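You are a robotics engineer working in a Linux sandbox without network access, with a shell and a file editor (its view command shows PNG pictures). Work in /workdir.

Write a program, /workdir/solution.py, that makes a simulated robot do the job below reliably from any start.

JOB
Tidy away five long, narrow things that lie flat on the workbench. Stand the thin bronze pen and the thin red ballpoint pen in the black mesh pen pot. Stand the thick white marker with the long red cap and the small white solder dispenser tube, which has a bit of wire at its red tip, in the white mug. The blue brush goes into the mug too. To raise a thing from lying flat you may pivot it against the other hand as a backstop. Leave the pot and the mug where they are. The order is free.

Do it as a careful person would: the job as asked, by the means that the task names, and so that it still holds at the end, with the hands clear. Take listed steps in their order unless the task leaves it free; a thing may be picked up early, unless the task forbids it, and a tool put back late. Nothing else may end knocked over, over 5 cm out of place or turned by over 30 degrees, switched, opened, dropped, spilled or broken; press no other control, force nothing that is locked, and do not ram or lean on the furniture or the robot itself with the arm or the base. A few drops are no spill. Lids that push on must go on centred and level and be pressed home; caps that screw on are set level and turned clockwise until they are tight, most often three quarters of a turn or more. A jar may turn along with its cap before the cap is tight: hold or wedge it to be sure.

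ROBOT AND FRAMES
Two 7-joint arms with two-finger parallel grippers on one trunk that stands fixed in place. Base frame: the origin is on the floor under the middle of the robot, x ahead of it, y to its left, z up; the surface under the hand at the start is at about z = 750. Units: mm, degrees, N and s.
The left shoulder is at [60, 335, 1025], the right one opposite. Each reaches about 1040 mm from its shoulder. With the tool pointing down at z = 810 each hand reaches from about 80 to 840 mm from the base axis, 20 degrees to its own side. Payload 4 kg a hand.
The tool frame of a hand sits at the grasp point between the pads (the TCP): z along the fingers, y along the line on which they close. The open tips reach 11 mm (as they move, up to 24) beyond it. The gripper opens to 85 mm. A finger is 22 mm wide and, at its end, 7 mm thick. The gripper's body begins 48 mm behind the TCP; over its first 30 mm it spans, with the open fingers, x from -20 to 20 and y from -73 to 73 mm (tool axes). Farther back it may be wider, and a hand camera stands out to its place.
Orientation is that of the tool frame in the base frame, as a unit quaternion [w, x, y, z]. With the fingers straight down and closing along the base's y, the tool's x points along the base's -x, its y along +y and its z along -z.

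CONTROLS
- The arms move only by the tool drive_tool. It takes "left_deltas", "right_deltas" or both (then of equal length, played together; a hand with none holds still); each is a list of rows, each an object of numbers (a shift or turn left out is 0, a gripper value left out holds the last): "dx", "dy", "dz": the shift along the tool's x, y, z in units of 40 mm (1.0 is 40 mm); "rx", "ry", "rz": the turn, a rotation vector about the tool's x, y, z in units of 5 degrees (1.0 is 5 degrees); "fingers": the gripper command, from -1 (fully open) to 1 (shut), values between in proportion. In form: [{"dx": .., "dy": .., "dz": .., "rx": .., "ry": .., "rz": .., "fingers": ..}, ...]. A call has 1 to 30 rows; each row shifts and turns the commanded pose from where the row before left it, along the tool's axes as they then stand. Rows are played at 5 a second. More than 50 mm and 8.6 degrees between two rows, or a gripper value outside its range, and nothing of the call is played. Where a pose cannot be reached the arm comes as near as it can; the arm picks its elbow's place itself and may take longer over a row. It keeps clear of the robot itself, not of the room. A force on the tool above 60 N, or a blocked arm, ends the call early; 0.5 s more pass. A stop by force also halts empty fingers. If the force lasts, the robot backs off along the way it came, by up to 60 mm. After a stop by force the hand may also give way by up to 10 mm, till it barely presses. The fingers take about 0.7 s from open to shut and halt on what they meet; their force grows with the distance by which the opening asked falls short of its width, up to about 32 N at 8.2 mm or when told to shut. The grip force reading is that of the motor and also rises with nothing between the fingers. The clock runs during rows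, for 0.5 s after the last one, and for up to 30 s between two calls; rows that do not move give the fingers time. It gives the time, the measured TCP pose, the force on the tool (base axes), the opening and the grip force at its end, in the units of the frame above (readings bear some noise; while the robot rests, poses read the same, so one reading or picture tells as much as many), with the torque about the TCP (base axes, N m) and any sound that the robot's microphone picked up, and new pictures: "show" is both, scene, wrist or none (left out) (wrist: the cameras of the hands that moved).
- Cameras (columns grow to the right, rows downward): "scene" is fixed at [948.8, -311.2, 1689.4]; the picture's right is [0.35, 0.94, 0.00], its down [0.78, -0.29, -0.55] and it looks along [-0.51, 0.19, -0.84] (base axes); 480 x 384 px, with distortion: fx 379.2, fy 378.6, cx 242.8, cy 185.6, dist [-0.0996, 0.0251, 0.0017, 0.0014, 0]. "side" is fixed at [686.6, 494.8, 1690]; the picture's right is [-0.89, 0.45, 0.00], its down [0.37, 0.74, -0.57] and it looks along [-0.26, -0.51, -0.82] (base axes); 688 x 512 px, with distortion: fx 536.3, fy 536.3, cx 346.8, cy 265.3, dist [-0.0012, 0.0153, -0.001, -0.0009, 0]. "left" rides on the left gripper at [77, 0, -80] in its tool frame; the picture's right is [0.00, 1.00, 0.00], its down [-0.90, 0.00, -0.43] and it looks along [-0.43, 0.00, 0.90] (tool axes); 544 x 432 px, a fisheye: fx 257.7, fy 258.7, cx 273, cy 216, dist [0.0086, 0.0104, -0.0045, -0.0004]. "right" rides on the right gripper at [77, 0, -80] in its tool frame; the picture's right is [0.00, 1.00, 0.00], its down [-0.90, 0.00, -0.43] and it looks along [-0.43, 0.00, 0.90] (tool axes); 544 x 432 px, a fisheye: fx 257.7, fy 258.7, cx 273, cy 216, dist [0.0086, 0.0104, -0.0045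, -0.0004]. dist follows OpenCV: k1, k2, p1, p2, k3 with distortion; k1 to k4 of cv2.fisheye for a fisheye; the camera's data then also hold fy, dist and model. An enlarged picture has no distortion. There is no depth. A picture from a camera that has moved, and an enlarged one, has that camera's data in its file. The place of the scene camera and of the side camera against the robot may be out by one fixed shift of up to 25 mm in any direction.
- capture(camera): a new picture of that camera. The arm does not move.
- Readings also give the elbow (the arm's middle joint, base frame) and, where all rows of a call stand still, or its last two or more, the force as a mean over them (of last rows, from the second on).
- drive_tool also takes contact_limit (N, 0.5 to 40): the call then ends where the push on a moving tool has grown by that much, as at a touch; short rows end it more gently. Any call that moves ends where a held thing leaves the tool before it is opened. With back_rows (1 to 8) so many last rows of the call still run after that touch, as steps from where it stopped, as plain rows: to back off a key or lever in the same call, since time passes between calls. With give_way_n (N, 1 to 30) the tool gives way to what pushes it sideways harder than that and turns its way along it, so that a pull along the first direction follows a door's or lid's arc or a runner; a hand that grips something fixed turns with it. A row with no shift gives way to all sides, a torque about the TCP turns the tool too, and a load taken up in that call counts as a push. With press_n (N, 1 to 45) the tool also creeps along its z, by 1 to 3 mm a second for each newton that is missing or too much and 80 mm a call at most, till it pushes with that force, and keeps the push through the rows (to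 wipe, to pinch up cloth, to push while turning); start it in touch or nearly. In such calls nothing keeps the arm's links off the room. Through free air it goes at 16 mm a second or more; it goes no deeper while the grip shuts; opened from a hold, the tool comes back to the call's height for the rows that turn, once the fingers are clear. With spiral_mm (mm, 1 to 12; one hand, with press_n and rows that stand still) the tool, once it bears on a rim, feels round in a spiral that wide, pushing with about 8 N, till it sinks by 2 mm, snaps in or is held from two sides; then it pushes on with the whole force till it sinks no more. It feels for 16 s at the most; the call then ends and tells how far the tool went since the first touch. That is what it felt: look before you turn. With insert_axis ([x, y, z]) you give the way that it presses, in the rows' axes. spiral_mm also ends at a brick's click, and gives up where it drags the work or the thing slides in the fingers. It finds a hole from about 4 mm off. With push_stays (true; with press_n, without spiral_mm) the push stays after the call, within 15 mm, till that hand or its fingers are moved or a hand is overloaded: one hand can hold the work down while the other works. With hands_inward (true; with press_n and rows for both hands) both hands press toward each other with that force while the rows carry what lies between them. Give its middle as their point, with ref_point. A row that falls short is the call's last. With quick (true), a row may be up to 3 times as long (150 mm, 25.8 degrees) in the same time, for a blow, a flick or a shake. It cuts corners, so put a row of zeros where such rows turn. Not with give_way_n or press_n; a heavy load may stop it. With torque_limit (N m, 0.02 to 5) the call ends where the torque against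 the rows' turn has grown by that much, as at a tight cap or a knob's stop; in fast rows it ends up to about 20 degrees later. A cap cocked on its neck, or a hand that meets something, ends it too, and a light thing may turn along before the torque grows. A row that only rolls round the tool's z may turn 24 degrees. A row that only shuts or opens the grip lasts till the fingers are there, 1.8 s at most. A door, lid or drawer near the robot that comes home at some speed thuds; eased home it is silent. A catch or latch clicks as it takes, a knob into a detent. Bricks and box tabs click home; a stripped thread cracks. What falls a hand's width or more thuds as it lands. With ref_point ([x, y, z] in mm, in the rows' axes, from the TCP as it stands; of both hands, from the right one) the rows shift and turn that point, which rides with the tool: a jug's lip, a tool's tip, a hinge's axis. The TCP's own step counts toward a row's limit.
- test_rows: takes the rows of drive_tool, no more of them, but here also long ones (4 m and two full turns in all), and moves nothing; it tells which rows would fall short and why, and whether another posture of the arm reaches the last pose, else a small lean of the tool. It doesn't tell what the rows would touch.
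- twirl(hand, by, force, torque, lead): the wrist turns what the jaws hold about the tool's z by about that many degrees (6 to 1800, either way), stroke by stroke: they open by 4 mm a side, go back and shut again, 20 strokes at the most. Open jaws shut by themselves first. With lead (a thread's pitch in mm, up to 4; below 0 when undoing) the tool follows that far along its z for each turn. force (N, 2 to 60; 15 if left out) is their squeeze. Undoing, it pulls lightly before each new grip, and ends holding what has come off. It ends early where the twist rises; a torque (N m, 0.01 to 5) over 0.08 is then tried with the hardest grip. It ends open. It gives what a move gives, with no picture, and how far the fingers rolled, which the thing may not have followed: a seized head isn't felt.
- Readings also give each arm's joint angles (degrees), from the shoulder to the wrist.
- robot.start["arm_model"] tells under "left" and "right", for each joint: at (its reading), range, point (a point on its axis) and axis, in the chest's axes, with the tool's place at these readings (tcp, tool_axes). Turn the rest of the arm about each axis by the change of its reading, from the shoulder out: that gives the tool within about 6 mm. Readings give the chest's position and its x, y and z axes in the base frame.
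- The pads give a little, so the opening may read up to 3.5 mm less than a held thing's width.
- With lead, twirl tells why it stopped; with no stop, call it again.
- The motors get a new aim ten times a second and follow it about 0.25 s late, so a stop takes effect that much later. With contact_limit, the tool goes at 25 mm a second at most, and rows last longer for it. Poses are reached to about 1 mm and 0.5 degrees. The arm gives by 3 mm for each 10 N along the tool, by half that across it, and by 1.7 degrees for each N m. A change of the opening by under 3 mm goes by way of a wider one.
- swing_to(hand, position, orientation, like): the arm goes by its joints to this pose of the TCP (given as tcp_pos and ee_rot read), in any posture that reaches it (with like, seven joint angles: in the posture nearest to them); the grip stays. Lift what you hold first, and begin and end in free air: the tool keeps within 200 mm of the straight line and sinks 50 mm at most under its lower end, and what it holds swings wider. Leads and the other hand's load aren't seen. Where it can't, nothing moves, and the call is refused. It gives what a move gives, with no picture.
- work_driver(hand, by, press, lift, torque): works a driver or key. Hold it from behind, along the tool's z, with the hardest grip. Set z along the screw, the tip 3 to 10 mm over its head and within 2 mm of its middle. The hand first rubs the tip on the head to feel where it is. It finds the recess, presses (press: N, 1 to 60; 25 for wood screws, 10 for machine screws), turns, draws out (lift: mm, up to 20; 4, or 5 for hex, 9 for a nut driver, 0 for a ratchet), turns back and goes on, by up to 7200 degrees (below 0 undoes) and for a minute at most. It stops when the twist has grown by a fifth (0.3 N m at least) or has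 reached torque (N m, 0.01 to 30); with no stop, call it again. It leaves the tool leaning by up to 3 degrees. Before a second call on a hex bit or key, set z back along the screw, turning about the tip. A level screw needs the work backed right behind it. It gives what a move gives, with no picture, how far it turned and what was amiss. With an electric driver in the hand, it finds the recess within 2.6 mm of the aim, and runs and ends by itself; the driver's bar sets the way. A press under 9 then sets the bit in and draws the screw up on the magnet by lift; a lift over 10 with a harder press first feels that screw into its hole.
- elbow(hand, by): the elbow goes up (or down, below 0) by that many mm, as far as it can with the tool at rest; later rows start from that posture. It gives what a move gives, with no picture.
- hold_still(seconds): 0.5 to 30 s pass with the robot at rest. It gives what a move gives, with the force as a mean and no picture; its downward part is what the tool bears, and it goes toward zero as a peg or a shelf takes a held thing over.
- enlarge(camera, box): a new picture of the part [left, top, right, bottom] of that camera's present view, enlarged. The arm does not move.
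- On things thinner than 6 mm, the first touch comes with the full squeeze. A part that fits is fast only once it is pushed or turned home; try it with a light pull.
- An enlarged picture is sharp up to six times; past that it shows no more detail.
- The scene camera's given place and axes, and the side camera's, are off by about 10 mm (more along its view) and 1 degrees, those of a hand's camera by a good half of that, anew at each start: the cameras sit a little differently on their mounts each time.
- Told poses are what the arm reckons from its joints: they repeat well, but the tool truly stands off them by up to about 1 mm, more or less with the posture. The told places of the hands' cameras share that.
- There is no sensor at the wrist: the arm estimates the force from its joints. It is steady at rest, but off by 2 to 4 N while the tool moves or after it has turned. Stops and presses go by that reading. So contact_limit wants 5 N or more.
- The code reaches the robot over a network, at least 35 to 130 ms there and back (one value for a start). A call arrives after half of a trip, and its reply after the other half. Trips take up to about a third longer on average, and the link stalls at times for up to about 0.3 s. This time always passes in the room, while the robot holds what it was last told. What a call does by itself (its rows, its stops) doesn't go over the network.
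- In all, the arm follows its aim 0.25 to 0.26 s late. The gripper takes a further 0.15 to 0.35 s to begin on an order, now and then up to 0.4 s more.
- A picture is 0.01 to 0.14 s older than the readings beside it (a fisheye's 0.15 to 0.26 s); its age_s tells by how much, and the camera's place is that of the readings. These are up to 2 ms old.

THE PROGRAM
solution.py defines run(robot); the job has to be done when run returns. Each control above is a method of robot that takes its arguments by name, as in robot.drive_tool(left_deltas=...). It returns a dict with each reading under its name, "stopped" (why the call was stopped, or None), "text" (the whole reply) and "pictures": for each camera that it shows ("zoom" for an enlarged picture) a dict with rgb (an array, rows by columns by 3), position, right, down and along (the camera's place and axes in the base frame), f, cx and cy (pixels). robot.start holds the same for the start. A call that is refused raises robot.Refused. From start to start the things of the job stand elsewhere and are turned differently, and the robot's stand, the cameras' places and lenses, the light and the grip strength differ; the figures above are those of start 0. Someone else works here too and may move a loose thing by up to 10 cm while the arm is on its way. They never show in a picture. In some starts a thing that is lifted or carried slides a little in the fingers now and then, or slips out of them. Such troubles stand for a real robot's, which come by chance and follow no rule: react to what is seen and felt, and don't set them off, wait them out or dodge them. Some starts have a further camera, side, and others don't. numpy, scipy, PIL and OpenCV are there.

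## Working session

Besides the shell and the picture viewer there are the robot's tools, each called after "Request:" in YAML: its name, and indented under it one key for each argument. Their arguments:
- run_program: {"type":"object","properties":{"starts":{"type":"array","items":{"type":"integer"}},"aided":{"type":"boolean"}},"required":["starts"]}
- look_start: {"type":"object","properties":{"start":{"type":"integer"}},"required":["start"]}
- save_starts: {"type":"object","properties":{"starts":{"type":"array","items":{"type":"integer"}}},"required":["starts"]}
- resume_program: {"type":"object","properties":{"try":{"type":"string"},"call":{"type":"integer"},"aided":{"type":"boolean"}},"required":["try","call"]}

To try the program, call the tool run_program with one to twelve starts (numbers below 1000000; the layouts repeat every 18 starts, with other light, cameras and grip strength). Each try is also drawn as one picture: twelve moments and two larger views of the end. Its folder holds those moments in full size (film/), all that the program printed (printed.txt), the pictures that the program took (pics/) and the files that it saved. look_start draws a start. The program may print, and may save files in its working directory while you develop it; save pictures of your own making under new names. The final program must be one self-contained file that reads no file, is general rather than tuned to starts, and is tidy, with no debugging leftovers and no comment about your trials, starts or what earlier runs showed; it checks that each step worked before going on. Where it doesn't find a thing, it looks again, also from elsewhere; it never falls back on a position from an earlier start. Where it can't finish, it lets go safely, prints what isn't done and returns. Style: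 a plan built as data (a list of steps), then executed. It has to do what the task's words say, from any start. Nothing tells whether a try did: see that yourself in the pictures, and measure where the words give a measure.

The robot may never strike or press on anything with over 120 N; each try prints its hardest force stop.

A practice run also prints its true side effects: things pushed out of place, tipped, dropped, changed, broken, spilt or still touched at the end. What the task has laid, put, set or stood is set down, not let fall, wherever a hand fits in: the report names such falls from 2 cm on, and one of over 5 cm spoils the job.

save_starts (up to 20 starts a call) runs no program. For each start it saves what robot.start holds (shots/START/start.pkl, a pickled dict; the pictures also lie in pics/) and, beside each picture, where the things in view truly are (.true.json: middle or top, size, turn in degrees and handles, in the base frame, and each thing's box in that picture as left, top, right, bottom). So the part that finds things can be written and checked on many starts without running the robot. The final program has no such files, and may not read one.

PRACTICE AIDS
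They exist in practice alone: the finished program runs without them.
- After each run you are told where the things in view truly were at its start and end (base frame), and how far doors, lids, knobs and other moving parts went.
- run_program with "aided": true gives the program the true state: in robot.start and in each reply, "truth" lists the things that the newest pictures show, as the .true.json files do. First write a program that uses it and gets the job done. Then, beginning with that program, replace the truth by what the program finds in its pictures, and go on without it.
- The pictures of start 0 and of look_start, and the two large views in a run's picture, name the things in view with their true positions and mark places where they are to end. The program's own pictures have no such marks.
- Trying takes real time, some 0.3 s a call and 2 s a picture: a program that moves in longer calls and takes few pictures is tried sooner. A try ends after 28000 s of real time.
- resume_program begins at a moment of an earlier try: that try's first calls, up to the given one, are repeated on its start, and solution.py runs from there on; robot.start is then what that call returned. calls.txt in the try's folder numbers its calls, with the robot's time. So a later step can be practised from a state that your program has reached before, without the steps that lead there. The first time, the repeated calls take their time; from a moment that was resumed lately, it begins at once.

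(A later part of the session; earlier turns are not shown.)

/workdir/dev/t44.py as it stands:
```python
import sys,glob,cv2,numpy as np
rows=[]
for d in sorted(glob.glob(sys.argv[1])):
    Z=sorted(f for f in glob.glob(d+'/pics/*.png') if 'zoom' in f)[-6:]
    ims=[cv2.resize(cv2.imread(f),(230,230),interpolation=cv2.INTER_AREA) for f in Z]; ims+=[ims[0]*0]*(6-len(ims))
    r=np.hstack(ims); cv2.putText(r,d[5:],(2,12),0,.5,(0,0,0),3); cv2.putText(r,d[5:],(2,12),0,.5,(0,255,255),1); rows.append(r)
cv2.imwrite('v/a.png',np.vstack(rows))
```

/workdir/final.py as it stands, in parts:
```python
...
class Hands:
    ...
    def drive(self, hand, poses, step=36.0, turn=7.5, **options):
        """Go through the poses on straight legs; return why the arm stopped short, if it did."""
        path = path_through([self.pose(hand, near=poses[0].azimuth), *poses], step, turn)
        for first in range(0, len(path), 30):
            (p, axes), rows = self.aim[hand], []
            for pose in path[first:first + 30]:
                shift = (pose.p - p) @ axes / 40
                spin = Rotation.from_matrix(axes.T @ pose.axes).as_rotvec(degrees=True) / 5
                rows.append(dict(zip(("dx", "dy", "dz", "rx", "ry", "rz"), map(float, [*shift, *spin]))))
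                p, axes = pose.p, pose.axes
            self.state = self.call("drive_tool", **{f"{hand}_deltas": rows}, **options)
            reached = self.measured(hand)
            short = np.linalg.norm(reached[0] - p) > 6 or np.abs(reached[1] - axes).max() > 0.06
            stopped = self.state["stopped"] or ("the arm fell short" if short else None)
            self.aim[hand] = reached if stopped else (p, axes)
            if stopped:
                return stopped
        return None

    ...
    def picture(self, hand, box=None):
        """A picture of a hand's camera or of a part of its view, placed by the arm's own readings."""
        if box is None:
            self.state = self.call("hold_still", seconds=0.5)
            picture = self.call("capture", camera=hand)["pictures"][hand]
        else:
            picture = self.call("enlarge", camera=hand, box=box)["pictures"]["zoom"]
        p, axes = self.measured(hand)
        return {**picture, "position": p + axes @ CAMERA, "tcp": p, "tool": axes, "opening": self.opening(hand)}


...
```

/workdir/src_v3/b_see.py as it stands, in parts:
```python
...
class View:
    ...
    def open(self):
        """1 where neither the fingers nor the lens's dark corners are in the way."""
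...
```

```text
truly, at the start (base frame, mm): bronze pen middle [663.0, -430.0, 755.0], turned -43.0 degrees; pen pot middle [395.0, 29.0, 799.0], turned 103.0 degrees; pen middle [325.0, 60.0, 755.0], turned -90.0 degrees; antistatic brush middle [504.0, 235.0, 756.0], turned 72.0 degrees; mug middle [393.0, -140.0, 799.0], turned 67.0 degrees; marker pen middle [320.0, 290.0, 759.0], turned -47.0 degrees; solder wire dispenser middle [448.0, 140.0, 758.0], turned -90.0 degrees; red hook-up wire middle [468.0, -286.0, 784.0]; blue hook-up wire middle [463.0, -284.0, 782.0]; black hook-up wire middle [470.0, -287.0, 781.0]; leather desk pad middle [474.0, -138.0, 751.0], turned -179.0 degrees; debug adapter middle [516.0, -213.0, 766.0], turned 180.0 degrees; orange hook-up wire middle [475.0, -288.0, 778.0]; ribbon cable middle [514.0, -237.0, 766.0], turned to -0.0 degrees (shut 0.0, open 80.0); cartridge fuse middle [595.0, 100.0, 753.0], turned -11.0 degrees; ribbon cable middle [514.0, -254.0, 768.0], turned to 0.0 degrees (shut 0.0, open 80.0)
truly, at the end (base frame, mm): bronze pen middle [389.0, 16.0, 813.0], turned -64.0 degrees; pen pot middle [395.0, 29.0, 799.0], turned 103.0 degrees; pen middle [402.0, 21.0, 814.0], turned -98.0 degrees; antistatic brush middle [364.0, -159.0, 818.0], turned -130.0 degrees; mug middle [393.0, -140.0, 799.0], turned 67.0 degrees; marker pen middle [385.0, -165.0, 821.0], turned -127.0 degrees; solder wire dispenser middle [368.0, -171.0, 819.0], turned -118.0 degrees; probe needle seven middle [367.0, -491.0, 789.0], slid to -0.0 (shut 0.0, open 12.0); probe needle six middle [383.0, -495.0, 790.0], slid to -0.0 (shut 0.0, open 12.0); probe needle five middle [391.0, -494.0, 789.0], slid to -0.0 (shut 0.0, open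 12.0); red test lead middle [352.0, -626.0, 759.0]; test lead clip middle [436.0, -515.0, 797.0], turned 176.0 degrees; probe needle three middle [420.0, -506.0, 790.0], slid to 0.0 (shut 0.0, open 4.0); needle post seven middle [381.0, -454.0, 787.0], turned to 0.0 degrees (shut 0.0, open 25.0); needle post six middle [395.0, -455.0, 787.0], turned to 0.0 degrees (shut 0.0, open 25.0); needle post five middle [409.0, -456.0, 787.0], turned to 0.0 degrees (shut 0.0, open 25.0)
truly, parts that move: ribbon cable turns from 0 (shut) to 80 (open) degrees: -0 at the start, -0 to -0 on the way, 0 at the end; ribbon cable turns from 0 (shut) to 80 (open) degrees: 0 at the start, 0 to 0 on the way, 0 at the end; ribbon cable turns from 0 (shut) to 80 (open) degrees: -0 at the start, -0.2 to -0 on the way, 0 at the end; ribbon cable turns from 0 (shut) to 80 (open) degrees: -0.2 at the start, -0.2 to -0.2 on the way, -0.2 at the end; ribbon cable turns from 0 (shut) to 80 (open) degrees: 0.1 at the start, 0.1 to 0.2 on the way, 0.2 at the end; ribbon cable turns from 0 (shut) to 80 (open) degrees: -0.1 at the start, -0.1 to -0.1 on the way, -0.1 at the end; ribbon cable turns from 0 (shut) to 80 (open) degrees: -0 at the start, -0 to -0 on the way, -0 at the end; ribbon cable turns from 0 (shut) to 80 (open) degrees: 0 at the start, 0 to 0 on the way, 0 at the end
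Trying again: the solder tube is not where it was
Trying again: the bronze pen is not in the fingers
Done: the marker stands in the mug.
Done: the brush stands in the mug.
Done: the solder tube stands in the mug.
Done: the red pen stands in the pot.
Done: the bronze pen stands in the pot.

start 148: the program ran to its end; ended at 525 s after 295 calls; force stops 0; side effects: none; picture: runs/024_start148/film.png
truly, at the start (base frame, mm): bronze pen middle [663.0, -430.0, 755.0], turned -43.0 degrees; pen pot middle [526.0, 33.0, 799.0], turned 6.0 degrees; pen middle [286.0, 2.0, 755.0], turned 88.0 degrees; antistatic brush middle [463.0, 351.0, 756.0], turned 148.0 degrees; mug middle [392.0, -104.0, 799.0], turned -77.0 degrees; marker pen middle [339.0, 167.0, 759.0], turned 97.0 degrees; solder wire dispenser middle [448.0, 140.0, 758.0], turned -90.0 degrees; cartridge fuse middle [595.0, 100.0, 753.0], turned -11.0 degrees; leather desk pad middle [474.0, -138.0, 751.0], turned -179.0 degrees; blue hook-up wire middle [463.0, -284.0, 782.0]; red hook-up wire middle [468.0, -286.0, 784.0]; black hook-up wire middle [470.0, -287.0, 781.0]; debug adapter middle [516.0, -213.0, 766.0], turned 180.0 degrees; cartridge fuse middle [595.0, 50.0, 753.0], turned -11.0 degrees; black test probe middle [410.0, -267.0, 756.0], turned -85.0 degrees; orange hook-up wire middle [475.0, -288.0, 778.0]
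truly, at the end (base frame, mm): bronze pen middle [521.0, 35.0, 810.0], turned -88.0 degrees; pen pot middle [524.0, 34.0, 799.0], turned 6.0 degrees; pen middle [514.0, 20.0, 819.0], turned -114.0 degrees; antistatic brush middle [389.0, -98.0, 819.0], turned 122.0 degrees; mug middle [392.0, -104.0, 799.0], turned -77.0 degrees; marker pen middle [381.0, -108.0, 827.0], turned -62.0 degrees; solder wire dispenser middle [409.0, -77.0, 819.0], turned -38.0 degrees; probe needle seven middle [367.0, -491.0, 789.0], slid to -0.0 (shut 0.0, open 12.0); probe needle six middle [383.0, -495.0, 790.0], slid to -0.0 (shut 0.0, open 12.0); probe needle five middle [391.0, -494.0, 789.0], slid to -0.0 (shut 0.0, open 12.0); red test lead middle [352.0, -626.0, 759.0]; test lead clip middle [436.0, -515.0, 797.0], turned 176.0 degrees; probe needle three middle [420.0, -506.0, 790.0], slid to 0.0 (shut 0.0, open 4.0); needle post seven middle [381.0, -454.0, 787.0], turned to 0.0 degrees (shut 0.0, open 25.0); probe needle two middle [438.0, -506.0, 790.0], slid to 0.0 (shut 0.0, open 4.0); needle post six middle [395.0, -455.0, 787.0], turned to 0.0 degrees (shut 0.0, open 25.0)
truly, parts that move: ribbon cable turns from 0 (shut) to 80 (open) degrees: -0 at the start, -0.2 to -0 on the way, -0.2 at the end; ribbon cable turns from 0 (shut) to 80 (open) degrees: -0.2 at the start, -0.2 to -0.2 on the way, -0.2 at the end; ribbon cable turns from 0 (shut) to 80 (open) degrees: 0.1 at the start, 0.1 to 0.2 on the way, 0.2 at the end; ribbon cable turns from 0 (shut) to 80 (open) degrees: -0.1 at the start, -0.1 to -0.1 on the way, -0.1 at the end; ribbon cable turns from 0 (shut) to 80 (open) degrees: -0 at the start, -0 to -0 on the way, -0 at the end; ribbon cable turns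 from 0 (shut) to 80 (open) degrees: -0 at the start, -0 to -0 on the way, 0 at the end; ribbon cable turns from 0 (shut) to 80 (open) degrees: 0 at the start, 0 to 0 on the way, 0 at the end; ribbon cable turns from 0 (shut) to 80 (open) degrees: 0 at the start, 0 to 0 on the way, 0 at the end
Done: the marker stands in the mug.
Done: the brush stands in the mug.
Done: the solder tube stands in the mug.
Done: the red pen stands in the pot.
Done: the bronze pen stands in the pot.

start 149: the program ran to its end; ended at 661 s after 357 calls; force stops 0; side effects: none; picture: runs/024_start149/film.png
truly, at the start (base frame, mm): bronze pen middle [714.0, -430.0, 755.0], turned -43.0 degrees; pen pot middle [512.0, 45.0, 799.0], turned 70.0 degrees; pen middle [381.0, 18.0, 755.0], turned -33.0 degrees; antistatic brush middle [533.0, 269.0, 756.0], turned -4.0 degrees; mug middle [488.0, -118.0, 799.0], turned -1.0 degrees; marker pen middle [387.0, 300.0, 759.0], turned -78.0 degrees; solder wire dispenser middle [498.0, 140.0, 758.0], turned -90.0 degrees; red hook-up wire middle [518.0, -286.0, 784.0]; blue hook-up wire middle [513.0, -283.0, 782.0]; black hook-up wire middle [520.0, -286.0, 781.0]; orange hook-up wire middle [525.0, -288.0, 778.0]; leather desk pad middle [525.0, -138.0, 751.0], turned -179.0 degrees; black test probe middle [460.0, -267.0, 756.0], turned -85.0 degrees; teal hook-up wire middle [528.0, -289.0, 775.0]; red test probe middle [431.0, -280.0, 756.0], turned -87.0 degrees; debug adapter middle [566.0, -212.0, 766.0], turned -180.0 degrees
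truly, at the end (base frame, mm): bronze pen middle [506.0, 45.0, 809.0], turned -120.0 degrees; pen pot middle [512.0, 45.0, 799.0], turned 70.0 degrees; pen middle [528.0, 57.0, 820.0], turned 42.0 degrees; antistatic brush middle [477.0, -126.0, 820.0], turned -70.0 degrees; mug middle [488.0, -118.0, 799.0], turned -1.0 degrees; marker pen middle [449.0, -126.0, 826.0], turned 155.0 degrees; solder wire dispenser middle [491.0, -108.0, 820.0], turned -44.0 degrees; probe needle seven middle [418.0, -491.0, 789.0], slid to -0.0 (shut 0.0, open 12.0); probe needle six middle [433.0, -495.0, 790.0], slid to -0.0 (shut 0.0, open 12.0); red test lead middle [402.0, -625.0, 759.0]; probe needle five middle [442.0, -494.0, 789.0], slid to -0.0 (shut 0.0, open 12.0); probe needle three middle [470.0, -506.0, 790.0], slid to 0.0 (shut 0.0, open 4.0); needle post seven middle [431.0, -454.0, 787.0], turned to 0.0 degrees (shut 0.0, open 25.0); test lead clip middle [486.0, -514.0, 797.0], turned 176.0 degrees; needle post six middle [445.0, -455.0, 787.0], turned to 0.0 degrees (shut 0.0, open 25.0); probe needle two middle [488.0, -506.0, 790.0], slid to 0.0 (shut 0.0, open 4.0)
truly, parts that move: needle point one turns from 0 (shut) to -6 (open) degrees: 0.2 at the start, 0.2 to 0.2 on the way, 0.2 at the end; needle point two turns from 0 (shut) to -6 (open) degrees: 0.2 at the start, 0.2 to 0.2 on the way, 0.2 at the end; needle post one turns from 0 (shut) to 9 (open) degrees: 0 at the start, 0 to 0 on the way, 0 at the end; ribbon cable turns from 0 (shut) to 80 (open) degrees: 0.1 at the start, 0.1 to 0.2 on the way, 0.2 at the end; ribbon cable turns from 0 (shut) to 80 (open) degrees: -0.1 at the start, -0.1 to -0.1 on the way, -0.1 at the end; ribbon cable turns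 from 0 (shut) to 80 (open) degrees: -0.2 at the start, -0.2 to -0.2 on the way, -0.2 at the end; ribbon cable turns from 0 (shut) to 80 (open) degrees: -0 at the start, -0 to -0 on the way, -0 at the end; ribbon cable turns from 0 (shut) to 80 (open) degrees: 0 at the start, 0 to 0 on the way, 0 at the end
Done: the marker stands in the mug.
Done: the brush stands in the mug.
Done: the solder tube stands in the mug.
Done: the red pen stands in the pot.
Done: the bronze pen stands in the pot.

start 150: the program ran to its end; ended at 582 s after 312 calls; force stops 0; side effects: none; picture: runs/024_start150/film.png
truly, at the start (base frame, mm): bronze pen middle [713.0, -430.0, 755.0], turned -43.0 degrees; pen pot middle [456.0, 55.0, 799.0], turned 87.0 degrees; pen middle [357.0, 125.0, 755.0], turned 111.0 degrees; antistatic brush middle [597.0, 103.0, 756.0], turned 92.0 degrees; mug middle [446.0, -138.0, 799.0], turned -99.0 degrees; marker pen middle [363.0, 331.0, 759.0], turned 74.0 degrees; solder wire dispenser middle [498.0, 140.0, 758.0], turned -90.0 degrees; red hook-up wire middle [518.0, -286.0, 784.0]; blue hook-up wire middle [513.0, -284.0, 782.0]; black hook-up wire middle [520.0, -287.0, 781.0]; orange hook-up wire middle [525.0, -288.0, 778.0]; teal hook-up wire middle [528.0, -289.0, 775.0]; black test probe middle [460.0, -267.0, 756.0], turned -85.0 degrees; red test probe middle [431.0, -280.0, 756.0], turned -87.0 degrees; circuit board middle [486.0, -366.0, 786.0], turned 177.0 degrees; debug adapter middle [566.0, -213.0, 766.0], turned 180.0 degrees
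truly, at the end (base frame, mm): bronze pen middle [456.0, 47.0, 810.0], turned 33.0 degrees; pen pot middle [457.0, 53.0, 799.0], turned 87.0 degrees; pen middle [472.0, 65.0, 821.0], turned 47.0 degrees; antistatic brush middle [464.0, -107.0, 819.0], turned -7.0 degrees; mug middle [446.0, -138.0, 799.0], turned -99.0 degrees; marker pen middle [463.0, -125.0, 827.0], turned 44.0 degrees; solder wire dispenser middle [432.0, -134.0, 819.0], turned 157.0 degrees; probe needle seven middle [417.0, -491.0, 789.0], slid to -0.0 (shut 0.0, open 12.0); probe needle six middle [433.0, -495.0, 790.0], slid to -0.0 (shut 0.0, open 12.0); red test lead middle [402.0, -626.0, 759.0]; probe needle five middle [441.0, -494.0, 789.0], slid to -0.0 (shut 0.0, open 12.0); probe needle three middle [470.0, -506.0, 790.0], slid to 0.0 (shut 0.0, open 4.0); needle post seven middle [431.0, -454.0, 787.0], turned to 0.0 degrees (shut 0.0, open 25.0); test lead clip middle [486.0, -515.0, 797.0], turned 176.0 degrees; needle post six middle [445.0, -455.0, 787.0], turned to 0.0 degrees (shut 0.0, open 25.0); probe needle two middle [488.0, -506.0, 790.0], slid to 0.0 (shut 0.0, open 4.0)
truly, parts that move: needle point one turns from 0 (shut) to -6 (open) degrees: 0.2 at the start, 0.2 to 0.2 on the way, 0.2 at the end; needle point two turns from 0 (shut) to -6 (open) degrees: 0.2 at the start, 0.2 to 0.2 on the way, 0.2 at the end; needle point three turns from 0 (shut) to -6 (open) degrees: 0.2 at the start, 0.2 to 0.2 on the way, 0.2 at the end; needle post one turns from 0 (shut) to 9 (open) degrees: 0 at the start, 0 to 0 on the way, 0 at the end; ribbon cable turns from 0 (shut) to 80 (open) degrees: 0.1 at the start, 0.1 to 0.2 on the way, 0.2 at the end; ribbon cable turns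 from 0 (shut) to 80 (open) degrees: -0.1 at the start, -0.1 to -0.1 on the way, -0.1 at the end; ribbon cable turns from 0 (shut) to 80 (open) degrees: -0 at the start, -0 to -0 on the way, -0 at the end; ribbon cable turns from 0 (shut) to 80 (open) degrees: 0 at the start, 0 to 0 on the way, 0 at the end
Done: the marker stands in the mug.
Done: the brush stands in the mug.
Done: the solder tube stands in the mug.
Done: the red pen stands in the pot.
Done: the bronze pen stands in the pot.

start 151: the program ran to its end; ended at 515 s after 277 calls; force stops 0; side effects: none; picture: runs/024_start151/film.png
truly, at the start (base frame, mm): bronze pen middle [663.0, -430.0, 755.0], turned -43.0 degrees; pen pot middle [390.0, 59.0, 799.0], turned 36.0 degrees; pen middle [300.0, 106.0, 755.0], turned -98.0 degrees; antistatic brush middle [535.0, 468.0, 756.0], turned 77.0 degrees; mug middle [450.0, -79.0, 799.0], turned -174.0 degrees; marker pen middle [350.0, 282.0, 759.0], turned -136.0 degrees; solder wire dispenser middle [448.0, 140.0, 758.0], turned -90.0 degrees; leather desk pad middle [474.0, -138.0, 751.0], turned -179.0 degrees; debug adapter middle [516.0, -213.0, 766.0], turned 180.0 degrees; red hook-up wire middle [468.0, -286.0, 784.0]; blue hook-up wire middle [463.0, -284.0, 782.0]; ribbon cable middle [514.0, -237.0, 766.0], turned to -0.0 degrees (shut 0.0, open 80.0); black hook-up wire middle [470.0, -287.0, 781.0]; ribbon cable middle [514.0, -254.0, 768.0], turned to 0.0 degrees (shut 0.0, open 80.0); orange hook-up wire middle [475.0, -288.0, 778.0]; teal hook-up wire middle [478.0, -289.0, 775.0]
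truly, at the end (base frame, mm): bronze pen middle [378.0, 54.0, 812.0], turned -32.0 degrees; pen pot middle [389.0, 58.0, 799.0], turned 36.0 degrees; pen middle [401.0, 41.0, 820.0], turned -55.0 degrees; antistatic brush middle [481.0, -59.0, 818.0], turned 10.0 degrees; mug middle [450.0, -79.0, 799.0], turned -174.0 degrees; marker pen middle [470.0, -88.0, 821.0], turned 63.0 degrees; solder wire dispenser middle [454.0, -96.0, 820.0], turned 167.0 degrees; probe needle seven middle [367.0, -491.0, 789.0], slid to -0.0 (shut 0.0, open 12.0); probe needle six middle [383.0, -495.0, 790.0], slid to -0.0 (shut 0.0, open 12.0); probe needle five middle [391.0, -494.0, 789.0], slid to -0.0 (shut 0.0, open 12.0); red test lead middle [352.0, -626.0, 759.0]; test lead clip middle [436.0, -515.0, 797.0], turned 176.0 degrees; probe needle three middle [420.0, -506.0, 790.0], slid to 0.0 (shut 0.0, open 4.0); needle post seven middle [381.0, -454.0, 787.0], turned to 0.0 degrees (shut 0.0, open 25.0); needle post six middle [395.0, -455.0, 787.0], turned to 0.0 degrees (shut 0.0, open 25.0); needle post five middle [409.0, -456.0, 787.0], turned to 0.0 degrees (shut 0.0, open 25.0)
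truly, parts that move: ribbon cable turns from 0 (shut) to 80 (open) degrees: -0 at the start, -0 to -0 on the way, -0 at the end; ribbon cable turns from 0 (shut) to 80 (open) degrees: 0 at the start, 0 to 0 on the way, 0 at the end; ribbon cable turns from 0 (shut) to 80 (open) degrees: -0 at the start, -0 to -0 on the way, -0 at the end; ribbon cable turns from 0 (shut) to 80 (open) degrees: -0.2 at the start, -0.2 to -0.2 on the way, -0.2 at the end; ribbon cable turns from 0 (shut) to 80 (open) degrees: 0.1 at the start, 0.1 to 0.2 on the way, 0.2 at the end; ribbon cable turns from 0 (shut) to 80 (open) degrees: -0.1 at the start, -0.1 to -0.1 on the way, -0.1 at the end; ribbon cable turns from 0 (shut) to 80 (open) degrees: -0 at the start, -0 to -0 on the way, -0 at the end; ribbon cable turns from 0 (shut) to 80 (open) degrees: 0 at the start, 0 to 0 on the way, 0 at the end
Done: the marker stands in the mug.
Done: the brush stands in the mug.
Done: the solder tube stands in the mug.
Done: the red pen stands in the pot.
Done: the bronze pen stands in the pot.

start 152: the program ran to its end; ended at 635 s after 354 calls; force stops 0; side effects: none; picture: runs/024_start152/film.png
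truly, at the start (base frame, mm): bronze pen middle [713.0, -430.0, 755.0], turned -43.0 degrees; pen pot middle [498.0, 21.0, 799.0], turned 6.0 degrees; pen middle [375.0, 60.0, 755.0], turned -90.0 degrees; antistatic brush middle [536.0, 460.0, 756.0], turned 20.0 degrees; mug middle [439.0, -144.0, 799.0], turned -21.0 degrees; marker pen middle [393.0, 341.0, 759.0], turned 43.0 degrees; solder wire dispenser middle [498.0, 140.0, 758.0], turned -90.0 degrees
truly, at the end (base frame, mm): bronze pen middle [493.0, 25.0, 809.0], turned 80.0 degrees; pen pot middle [498.0, 21.0, 799.0], turned 6.0 degrees; pen middle [493.0, 4.0, 816.0], turned -179.0 degrees; antistatic brush middle [415.0, -160.0, 818.0], turned -143.0 degrees; mug middle [439.0, -145.0, 799.0], turned -21.0 degrees; marker pen middle [411.0, -135.0, 820.0], turned -154.0 degrees; solder wire dispenser middle [404.0, -153.0, 820.0], turned 158.0 degrees; probe needle seven middle [417.0, -491.0, 789.0], slid to -0.0 (shut 0.0, open 12.0); probe needle six middle [433.0, -495.0, 790.0], slid to -0.0 (shut 0.0, open 12.0); red test lead middle [402.0, -626.0, 759.0]; probe needle five middle [441.0, -494.0, 789.0], slid to -0.0 (shut 0.0, open 12.0); probe needle three middle [470.0, -506.0, 790.0], slid to 0.0 (shut 0.0, open 4.0); needle post seven middle [431.0, -454.0, 787.0], turned to 0.0 degrees (shut 0.0, open 25.0); test lead clip middle [486.0, -515.0, 797.0], turned 176.0 degrees; needle post six middle [445.0, -455.0, 787.0], turned to 0.0 degrees (shut 0.0, open 25.0); probe needle two middle [488.0, -506.0, 790.0], slid to 0.0 (shut 0.0, open 4.0)
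truly, parts that move: needle post one turns from 0 (shut) to 9 (open) degrees: 0 at the start, 0 to 0 on the way, 0 at the end; ribbon cable turns from 0 (shut) to 80 (open) degrees: 0.1 at the start, 0.1 to 0.2 on the way, 0.2 at the end; ribbon cable turns from 0 (shut) to 80 (open) degrees: -0.1 at the start, -0.1 to -0.1 on the way, -0.1 at the end; ribbon cable turns from 0 (shut) to 80 (open) degrees: -0.2 at the start, -0.2 to -0.2 on the way, -0.2 at the end; ribbon cable turns from 0 (shut) to 80 (open) degrees: -0 at the start, -0 to -0 on the way, -0 at the end; ribbon cable turns from 0 (shut) to 80 (open) degrees: -0 at the start, -0 to -0 on the way, 0 at the end; ribbon cable turns from 0 (shut) to 80 (open) degrees: 0 at the start, 0 to 0 on the way, 0 at the end; ribbon cable turns from 0 (shut) to 80 (open) degrees: 0 at the start, 0 to 0 on the way, -0 at the end
Trying again: the right hand did not get there: stopped in row 12 (right hand): the held thing left the tool; the commanded pose is now the measured one
Done: the marker stands in the mug.
Done: the brush stands in the mug.
Done: the solder tube stands in the mug.
Done: the red pen stands in the pot.
Done: the bronze pen stands in the pot.

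start 153: the program ran to its end; ended at 568 s after 321 calls; force stops 0; side effects: none; picture: runs/024_start153/film.png
truly, at the start (base frame, mm): bronze pen middle [713.0, -480.0, 755.0], turned -43.0 degrees; pen pot middle [712.0, -118.0, 799.0], turned -96.0 degrees; pen middle [387.0, -39.0, 755.0], turned -9.0 degrees; antistatic brush middle [568.0, 365.0, 756.0], turned 37.0 degrees; mug middle [493.0, -176.0, 799.0], turned 175.0 degrees; marker pen middle [440.0, 194.0, 759.0], turned 73.0 degrees; solder wire dispenser middle [498.0, 90.0, 758.0], turned -90.0 degrees; leather desk pad middle [524.0, -188.0, 751.0], turned -179.0 degrees; red hook-up wire middle [518.0, -336.0, 784.0]; blue hook-up wire middle [513.0, -334.0, 782.0]; black hook-up wire middle [520.0, -337.0, 781.0]; orange hook-up wire middle [525.0, -338.0, 778.0]; debug adapter middle [566.0, -263.0, 766.0], turned 180.0 degrees; black test probe middle [460.0, -317.0, 756.0], turned -85.0 degrees; teal hook-up wire middle [528.0, -339.0, 775.0]; red test probe middle [431.0, -330.0, 756.0], turned -87.0 degrees
truly, at the end (base frame, mm): bronze pen middle [730.0, -111.0, 819.0], turned 88.0 degrees; pen pot middle [712.0, -118.0, 799.0], turned -96.0 degrees; pen middle [721.0, -137.0, 821.0], turned -59.0 degrees; antistatic brush middle [521.0, -198.0, 826.0], turned 63.0 degrees; mug middle [493.0, -176.0, 799.0], turned 175.0 degrees; marker pen middle [503.0, -182.0, 820.0], turned -122.0 degrees; solder wire dispenser middle [513.0, -200.0, 820.0], turned -126.0 degrees; probe needle seven middle [417.0, -541.0, 789.0], slid to -0.0 (shut 0.0, open 12.0); probe needle six middle [433.0, -545.0, 790.0], slid to -0.0 (shut 0.0, open 12.0); probe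 needle five middle [441.0, -544.0, 789.0], slid to -0.0 (shut 0.0, open 12.0); needle post seven middle [431.0, -504.0, 787.0], turned to 0.0 degrees (shut 0.0, open 25.0); needle post six middle [445.0, -505.0, 787.0], turned to 0.0 degrees (shut 0.0, open 25.0); probe needle three middle [470.0, -556.0, 790.0], slid to 0.0 (shut 0.0, open 4.0); test lead clip middle [486.0, -565.0, 797.0], turned 176.0 degrees; red test lead middle [402.0, -676.0, 759.0]; needle post five middle [459.0, -506.0, 787.0], turned to 0.0 degrees (shut 0.0, open 25.0)
truly, parts that move: ribbon cable turns from 0 (shut) to 80 (open) degrees: 0.1 at the start, 0.1 to 0.2 on the way, 0.2 at the end; ribbon cable turns from 0 (shut) to 80 (open) degrees: -0.1 at the start, -0.1 to -0.1 on the way, -0.1 at the end; ribbon cable turns from 0 (shut) to 80 (open) degrees: -0 at the start, -0 to -0 on the way, -0 at the end; ribbon cable turns from 0 (shut) to 80 (open) degrees: -0.2 at the start, -0.2 to -0.2 on the way, -0.2 at the end; ribbon cable turns from 0 (shut) to 80 (open) degrees: 0 at the start, 0 to 0 on the way, 0 at the end; ribbon cable turns from 0 (shut) to 80 (open) degrees: -0 at the start, -0 to -0 on the way, 0 at the end; ribbon cable turns from 0 (shut) to 80 (open) degrees: 0 at the start, 0 to 0 on the way, 0 at the end; probe needle seven slides from 0 (shut) to 12 (open) mm: -0 at the start, -0 to -0 on the way, -0 at the end
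Done: the marker stands in the mug.
Done: the brush stands in the mug.
Done: the solder tube stands in the mug.
Done: the red pen stands in the pot.
Done: the bronze pen stands in the pot.

start 154: the program ran to its end; ended at 534 s after 295 calls; force stops 0; side effects: none; picture: runs/024_start154/film.png
truly, at the start (base frame, mm): bronze pen middle [763.0, -430.0, 755.0], turned -43.0 degrees; pen pot middle [559.0, 53.0, 799.0], turned -43.0 degrees; pen middle [425.0, 60.0, 755.0], turned -90.0 degrees; antistatic brush middle [617.0, 469.0, 756.0], turned 113.0 degrees; mug middle [516.0, -136.0, 799.0], turned -65.0 degrees; marker pen middle [420.0, 326.0, 759.0], turned 93.0 degrees; solder wire dispenser middle [548.0, 140.0, 758.0], turned -90.0 degrees; blue hook-up wire middle [563.0, -284.0, 782.0]; red hook-up wire middle [568.0, -286.0, 784.0]; leather desk pad middle [574.0, -138.0, 751.0], turned -179.0 degrees; black test probe middle [510.0, -267.0, 756.0], turned -85.0 degrees; black hook-up wire middle [570.0, -287.0, 781.0]; red test probe middle [481.0, -280.0, 756.0], turned -87.0 degrees; orange hook-up wire middle [575.0, -288.0, 778.0]; teal hook-up wire middle [578.0, -289.0, 775.0]; debug adapter middle [616.0, -213.0, 766.0], turned 180.0 degrees
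truly, at the end (base frame, mm): bronze pen middle [580.0, 53.0, 819.0], turned -73.0 degrees; pen pot middle [559.0, 53.0, 799.0], turned -43.0 degrees; pen middle [555.0, 74.0, 821.0], turned 110.0 degrees; antistatic brush middle [513.0, -98.0, 818.0], turned 32.0 degrees; mug middle [516.0, -136.0, 799.0], turned -65.0 degrees; marker pen middle [522.0, -115.0, 826.0], turned 3.0 degrees; solder wire dispenser middle [497.0, -140.0, 819.0], turned 177.0 degrees; probe needle seven middle [467.0, -491.0, 789.0], slid to -0.0 (shut 0.0, open 12.0); red test lead middle [452.0, -626.0, 759.0]; probe needle six middle [483.0, -495.0, 790.0], slid to -0.0 (shut 0.0, open 12.0); space key middle [315.0, -792.0, 763.0], slid to -0.0 (shut 0.0, open 2.0); probe needle five middle [491.0, -494.0, 789.0], slid to -0.0 (shut 0.0, open 12.0); altgr key middle [259.0, -800.0, 763.0], slid to -0.0 (shut 0.0, open 2.0); menu key middle [240.0, -802.0, 763.0], slid to -0.0 (shut 0.0, open 2.0); alt key middle [374.0, -784.0, 763.0], slid to -0.0 (shut 0.0, open 2.0); n key middle [304.0, -814.0, 765.0], slid to -0.0 (shut 0.0, open 2.0)
truly, parts that move: needle point one turns from 0 (shut) to -6 (open) degrees: 0.2 at the start, 0.2 to 0.2 on the way, 0.2 at the end; needle point two turns from 0 (shut) to -6 (open) degrees: 0.2 at the start, 0.2 to 0.2 on the way, 0.2 at the end; needle point three turns from 0 (shut) to -6 (open) degrees: 0.2 at the start, 0.2 to 0.2 on the way, 0.2 at the end; needle post one turns from 0 (shut) to 9 (open) degrees: 0 at the start, 0 to 0 on the way, 0 at the end; needle post two turns from 0 (shut) to 25 (open) degrees: 0 at the start, 0 to 0 on the way, 0 at the end; ribbon cable turns from 0 (shut) to 80 (open) degrees: -0 at the start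, -0 to -0 on the way, -0 at the end; ribbon cable turns from 0 (shut) to 80 (open) degrees: 0 at the start, 0 to 0 on the way, 0 at the end; needle post seven turns from 0 (shut) to 25 (open) degrees: 0 at the start, 0 to 0 on the way, 0 at the end
Done: the marker stands in the mug.
Done: the brush stands in the mug.
Done: the solder tube stands in the mug.
Done: the red pen stands in the pot.
Done: the bronze pen stands in the pot.

start 155: the program ran to its end; ended at 712 s after 371 calls; force stops 0; side effects: none; picture: runs/024_start155/film.png
truly, at the start (base frame, mm): bronze pen middle [713.0, -430.0, 755.0], turned -43.0 degrees; pen pot middle [478.0, 51.0, 799.0], turned 78.0 degrees; pen middle [342.0, 16.0, 755.0], turned -81.0 degrees; antistatic brush middle [531.0, 322.0, 756.0], turned 2.0 degrees; mug middle [436.0, -110.0, 799.0], turned -106.0 degrees; marker pen middle [383.0, 256.0, 759.0], turned -114.0 degrees; solder wire dispenser middle [498.0, 140.0, 758.0], turned -90.0 degrees; red hook-up wire middle [518.0, -286.0, 784.0]; blue hook-up wire middle [513.0, -284.0, 782.0]; black hook-up wire middle [520.0, -287.0, 781.0]; leather desk pad middle [524.0, -138.0, 751.0], turned -179.0 degrees; orange hook-up wire middle [525.0, -288.0, 778.0]; black test probe middle [460.0, -267.0, 756.0], turned -85.0 degrees; teal hook-up wire middle [528.0, -289.0, 775.0]; debug adapter middle [566.0, -213.0, 766.0], turned 180.0 degrees; ribbon cable middle [564.0, -237.0, 766.0], turned to -0.0 degrees (shut 0.0, open 80.0)
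truly, at the end (base frame, mm): bronze pen middle [473.0, 51.0, 810.0], turned -140.0 degrees; pen pot middle [477.0, 52.0, 799.0], turned 78.0 degrees; pen middle [491.0, 65.0, 820.0], turned 48.0 degrees; antistatic brush middle [448.0, -73.0, 818.0], turned 30.0 degrees; mug middle [436.0, -110.0, 799.0], turned -106.0 degrees; marker pen middle [452.0, -96.0, 820.0], turned 25.0 degrees; solder wire dispenser middle [458.0, -78.0, 820.0], turned -29.0 degrees; probe needle seven middle [417.0, -491.0, 789.0], slid to -0.0 (shut 0.0, open 12.0); probe needle six middle [433.0, -495.0, 790.0], slid to -0.0 (shut 0.0, open 12.0); red test lead middle [402.0, -626.0, 759.0]; probe needle five middle [441.0, -494.0, 789.0], slid to -0.0 (shut 0.0, open 12.0); probe needle three middle [470.0, -506.0, 790.0], slid to 0.0 (shut 0.0, open 4.0); needle post seven middle [431.0, -454.0, 787.0], turned to 0.0 degrees (shut 0.0, open 25.0); test lead clip middle [486.0, -515.0, 797.0], turned 176.0 degrees; needle post six middle [445.0, -455.0, 787.0], turned to 0.0 degrees (shut 0.0, open 25.0); probe needle two middle [488.0, -506.0, 790.0], slid to 0.0 (shut 0.0, open 4.0)
truly, parts that move: ribbon cable turns from 0 (shut) to 80 (open) degrees: -0 at the start, -0 to -0 on the way, -0 at the end; ribbon cable turns from 0 (shut) to 80 (open) degrees: 0.1 at the start, 0.1 to 0.2 on the way, 0.2 at the end; ribbon cable turns from 0 (shut) to 80 (open) degrees: -0.1 at the start, -0.1 to -0.1 on the way, -0.1 at the end; needle post one turns from 0 (shut) to 9 (open) degrees: 0 at the start, 0 to 0 on the way, 0 at the end; ribbon cable turns from 0 (shut) to 80 (open) degrees: -0.2 at the start, -0.2 to -0.2 on the way, -0.2 at the end; ribbon cable turns from 0 (shut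) to 80 (open) degrees: -0 at the start, -0 to -0 on the way, -0 at the end; ribbon cable turns from 0 (shut) to 80 (open) degrees: -0 at the start, -0 to -0 on the way, -0 at the end; ribbon cable turns from 0 (shut) to 80 (open) degrees: 0 at the start, 0 to 0 on the way, 0 at the end
Trying again: swing_to was refused: it found no way there; nothing moved
Done: the marker stands in the mug.
Done: the brush stands in the mug.
Done: the solder tube stands in the mug.
Done: the red pen stands in the pot.
Done: the bronze pen stands in the pot.
```

```bash
cd /workdir && python dev/t44.py 'runs/024_*' && python - <<'E'
import cv2
im=cv2.imread('v/a.png'); h=im.shape[0]//2
import numpy as np
cv2.imwrite('v/a.png',cv2.resize(np.hstack([im[:h],im[h:]]),None,fx=0.7,fy=0.7,interpolation=cv2.INTER_AREA))
E
grep -n -i "refus" runs/024_start155/calls.txt; awk '{printf "%s:%s:%s ", $1,$2,$4}' runs/024_start155/calls.txt | sed 's/drive_tool/D/g; s/hold_still/h/g; s/capture/c/g; s/enlarge/e/g; s/swing_to/S/g' | cut -c1-2600; python - <<'E'
import json,glob,os
for f in sorted(glob.glob('runs/024_start155/pics/*.json')):
    d=json.load(open(f))
    if 'zoom' not in f: print(os.path.basename(f)[:-5], *[round(x) for x in d['position']], end=' | ')
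E
```

```text
1:3.9:S 2:7.6:S 3:10.0:S 4:14.1:S 5:15.2:h 6:15.6:c 7:18.3:S 8:19.4:h 9:19.6:c 10:23.4:S 11:24.6:h 12:24.7:c 13:29.4:S 14:32.6:S 15:35.1:S 16:37.1:S 17:38.3:h 18:38.5:c 19:40.8:S 20:41.9:h 21:42.0:c 22:45.0:S 23:48.0:S 24:49.1:h 25:49.2:c 26:51.3:S 27:52.4:h 28:52.5:c 29:84.1:D 30:87.4:S 31:90.6:S 32:93.8:S 33:95.2:D 34:96.3:h 35:96.5:c 36:100.5:D 37:101.6:h 38:101.7:c 39:102.7:D 40:104.3:D 41:105.7:D 42:107.0:D 43:109.5:D 44:112.1:D 45:117.1:D 46:118.5:D 47:119.9:D 48:121.3:D 49:122.8:D 50:125.2:S 51:126.8:D 52:128.0:h 53:128.1:c 54:130.7:S 55:131.8:h 56:131.9:c 57:134.8:S 58:137.6:S 59:138.7:h 60:138.9:c 61:140.8:S 62:142.0:h 63:142.1:c 64:145.1:S 65:148.0:S 66:150.3:S 67:152.2:S 68:153.4:h 69:153.5:c 70:156.2:S 71:157.3:h 72:157.6:c 73:161.4:S 74:162.6:h 75:162.7:c 76:195.9:S 77:199.1:S 78:200.9:D 79:203.2:S 80:207.4:S 81:209.1:D 82:210.2:h 83:210.4:c 84:214.4:D 85:215.5:h 86:215.7:c 87:216.7:D 88:218.3:D 89:219.7:D 90:220.8:h 91:220.9:c 92:222.2:D 93:224.7:D 94:227.3:D 95:229.9:D 96:231.1:h 97:231.2:c 98:233.7:D 99:240.5:D 100:241.7:D 101:244.3:D 102:245.4:h 103:245.5:c 104:248.1:S 105:249.2:h 106:249.3:c 107:249.4:e 108:251.6:S 109:252.7:h 110:252.8:c 111:253.0:e 112:254.9:S 113:256.0:h 114:256.2:c 115:256.3:e 116:262.6:D 117:266.3:S 118:269.9:S 119:273.5:S 120:277.2:S 121:278.6:D 122:279.7:h 123:279.8:c 124:281.5:D 125:284.1:S 126:285.2:h 127:285.3:c 128:288.1:S 129:289.5:D 130:290.6:h 131:290.7:c 132:294.7:D 133:295.8:h 134:295.9:c 135:296.9:D 136:298.5:D 137:299.7:D 138:300.9:h 139:301.0:c 140:302.2:D 141:306.6:D 142:310.7:D 143:311.8:h 144:311.9:c 145:313.6:D 146:320.2:D 147:321.4:D 148:324.1:D 149:325.2:h 150:325.3:c 151:328.1:S 152:329.2:h 153:329.4:c 154:329.5:e 155:331.5:S 156:332.6:h 157:332.7:c 158:332.8:e 159:334.4:S 160:335.5:h 161:335.6:c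 162:335.7:e 163:343.8:D 164:348.2:S 165:349.6:D 166:350.7:h 167:350.8:c 168:354.8:D 169:355.9:h 170:356.0:c 171:357.0:D 172:358.6:D 173:360.0:D 174:361.0:D 175:364.0:D 176:366.4:D 177:367.7:D 178:369.0:D 179:370.3:D 180:371.8:D 181:375.0:S 182:376.4:D 183:377.6:h 184:377.6:c 185:381.6:D 186:382.8:h 187:382.9:c 188:383.9:D 189:385.5:D 190:386.9:D 191:388.0:h 192:388.2:c 193:389.4:D 194:393.4:D 195:395.4:D 196:396.6:h 197:396.7:c 198:398.3:D 199:405.0:D 200:406.2:D 201:408.8:D 202:409.9:h 203:410.0:c 204:413.4:S 205:414.5:h 206:414.6:c 207:414.8:e 208:416.9:S 209:418.1:h 210:418.2:c 211:418.3:e 212:420.0:S 213:421.1:h 214:421.2:c 215:421.4:e 216:433.8:D 217:437.9:S 218:441.8:S 219:445.7:S 220:449.6:S 221:451.0:D 222:452.1:h 223:452.2:c 224:453.9:D 225:457.2:S 226:458.4:h 227:458.5:c 228:461.9:S 229:463.4
000_left 314 240 1198 | 000_right 358 -149 1198 | 000_scene 983 -419 1632 | 000_side 821 433 1631 | 008_right 400 -108 1123 | 012_right 639 -366 1135 | 016_right 614 -120 1129 | 024_left 380 126 1122 | 027_left 446 402 1114 | 032_left 644 416 1116 | 036_left 626 100 1125 | 046_left 483 140 990 | 050_left 484 140 914 | 069_left 381 126 1121 | 073_left 446 402 1114 | 077_left 644 416 1116 | 081_left 627 99 1125 | 088_right 400 -109 1124 | 092_right 639 -366 1135 | 095_right 614 -120 1129 | 105_left 506 158 993 | 108_left 506 157 916 | 114_left 506 158 888 | 120_left 341 -147 1024 | 127_left 324 -156 1021 | 131_left 484 -94 1071 | 135_left 416 -55 1071 | 139_left 416 -133 1071 | 150_left 364 214 993 | 154_left 477 49 1072 | 158_left 364 215 994 | 162_left 364 211 916 | 167_left 365 213 888 | 173_left 334 -156 1043 | 179_left 314 -168 1036 | 183_left 484 -94 1071 | 187_left 416 -54 1072 | 191_left 416 -132 1071 | 198_left 442 317 962 | 201_left 442 318 885 | 216_left 539 397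 991 | 219_left 538 400 914 | 225_left 538 400 885 | 230_left 315 -113 1066 | 237_left 297 -118 1060 | 240_left 484 -93 1071 | 244_left 417 -54 1071 | 248_left 417 -131 1072 | 258_left 328 97 962 | 263_left 440 -93 1071 | 267_left 328 97 962 | 270_left 329 94 885 | 287_left 414 264 991 | 290_left 414 262 913 | 296_left 414 262 885 | 301_left 391 -40 1050 | 307_left 374 -54 1044 | 310_left 521 51 1071 | 315_left 454 89 1072 | 319_left 454 11 1071 | 329_right 779 -359 961 | 332_right 778 -359 885 | 350_left 564 160 990 | 353_left 563 156 913 | 358_left 562 157 885 | 364_left 396 123 1031 | 370_left 380 140 1024 | 375_left 522 51 1071 | 379_left 455 90 1071 | 383_left 455 12 1071 | 390_left 486 -95 1071 | 394_left 418 -55 1071 | 398_left 418 -133 1071 | 402_left 523 51 1071 | 406_left 455 90 1071 | 410_left 455 12 1071 | 
```

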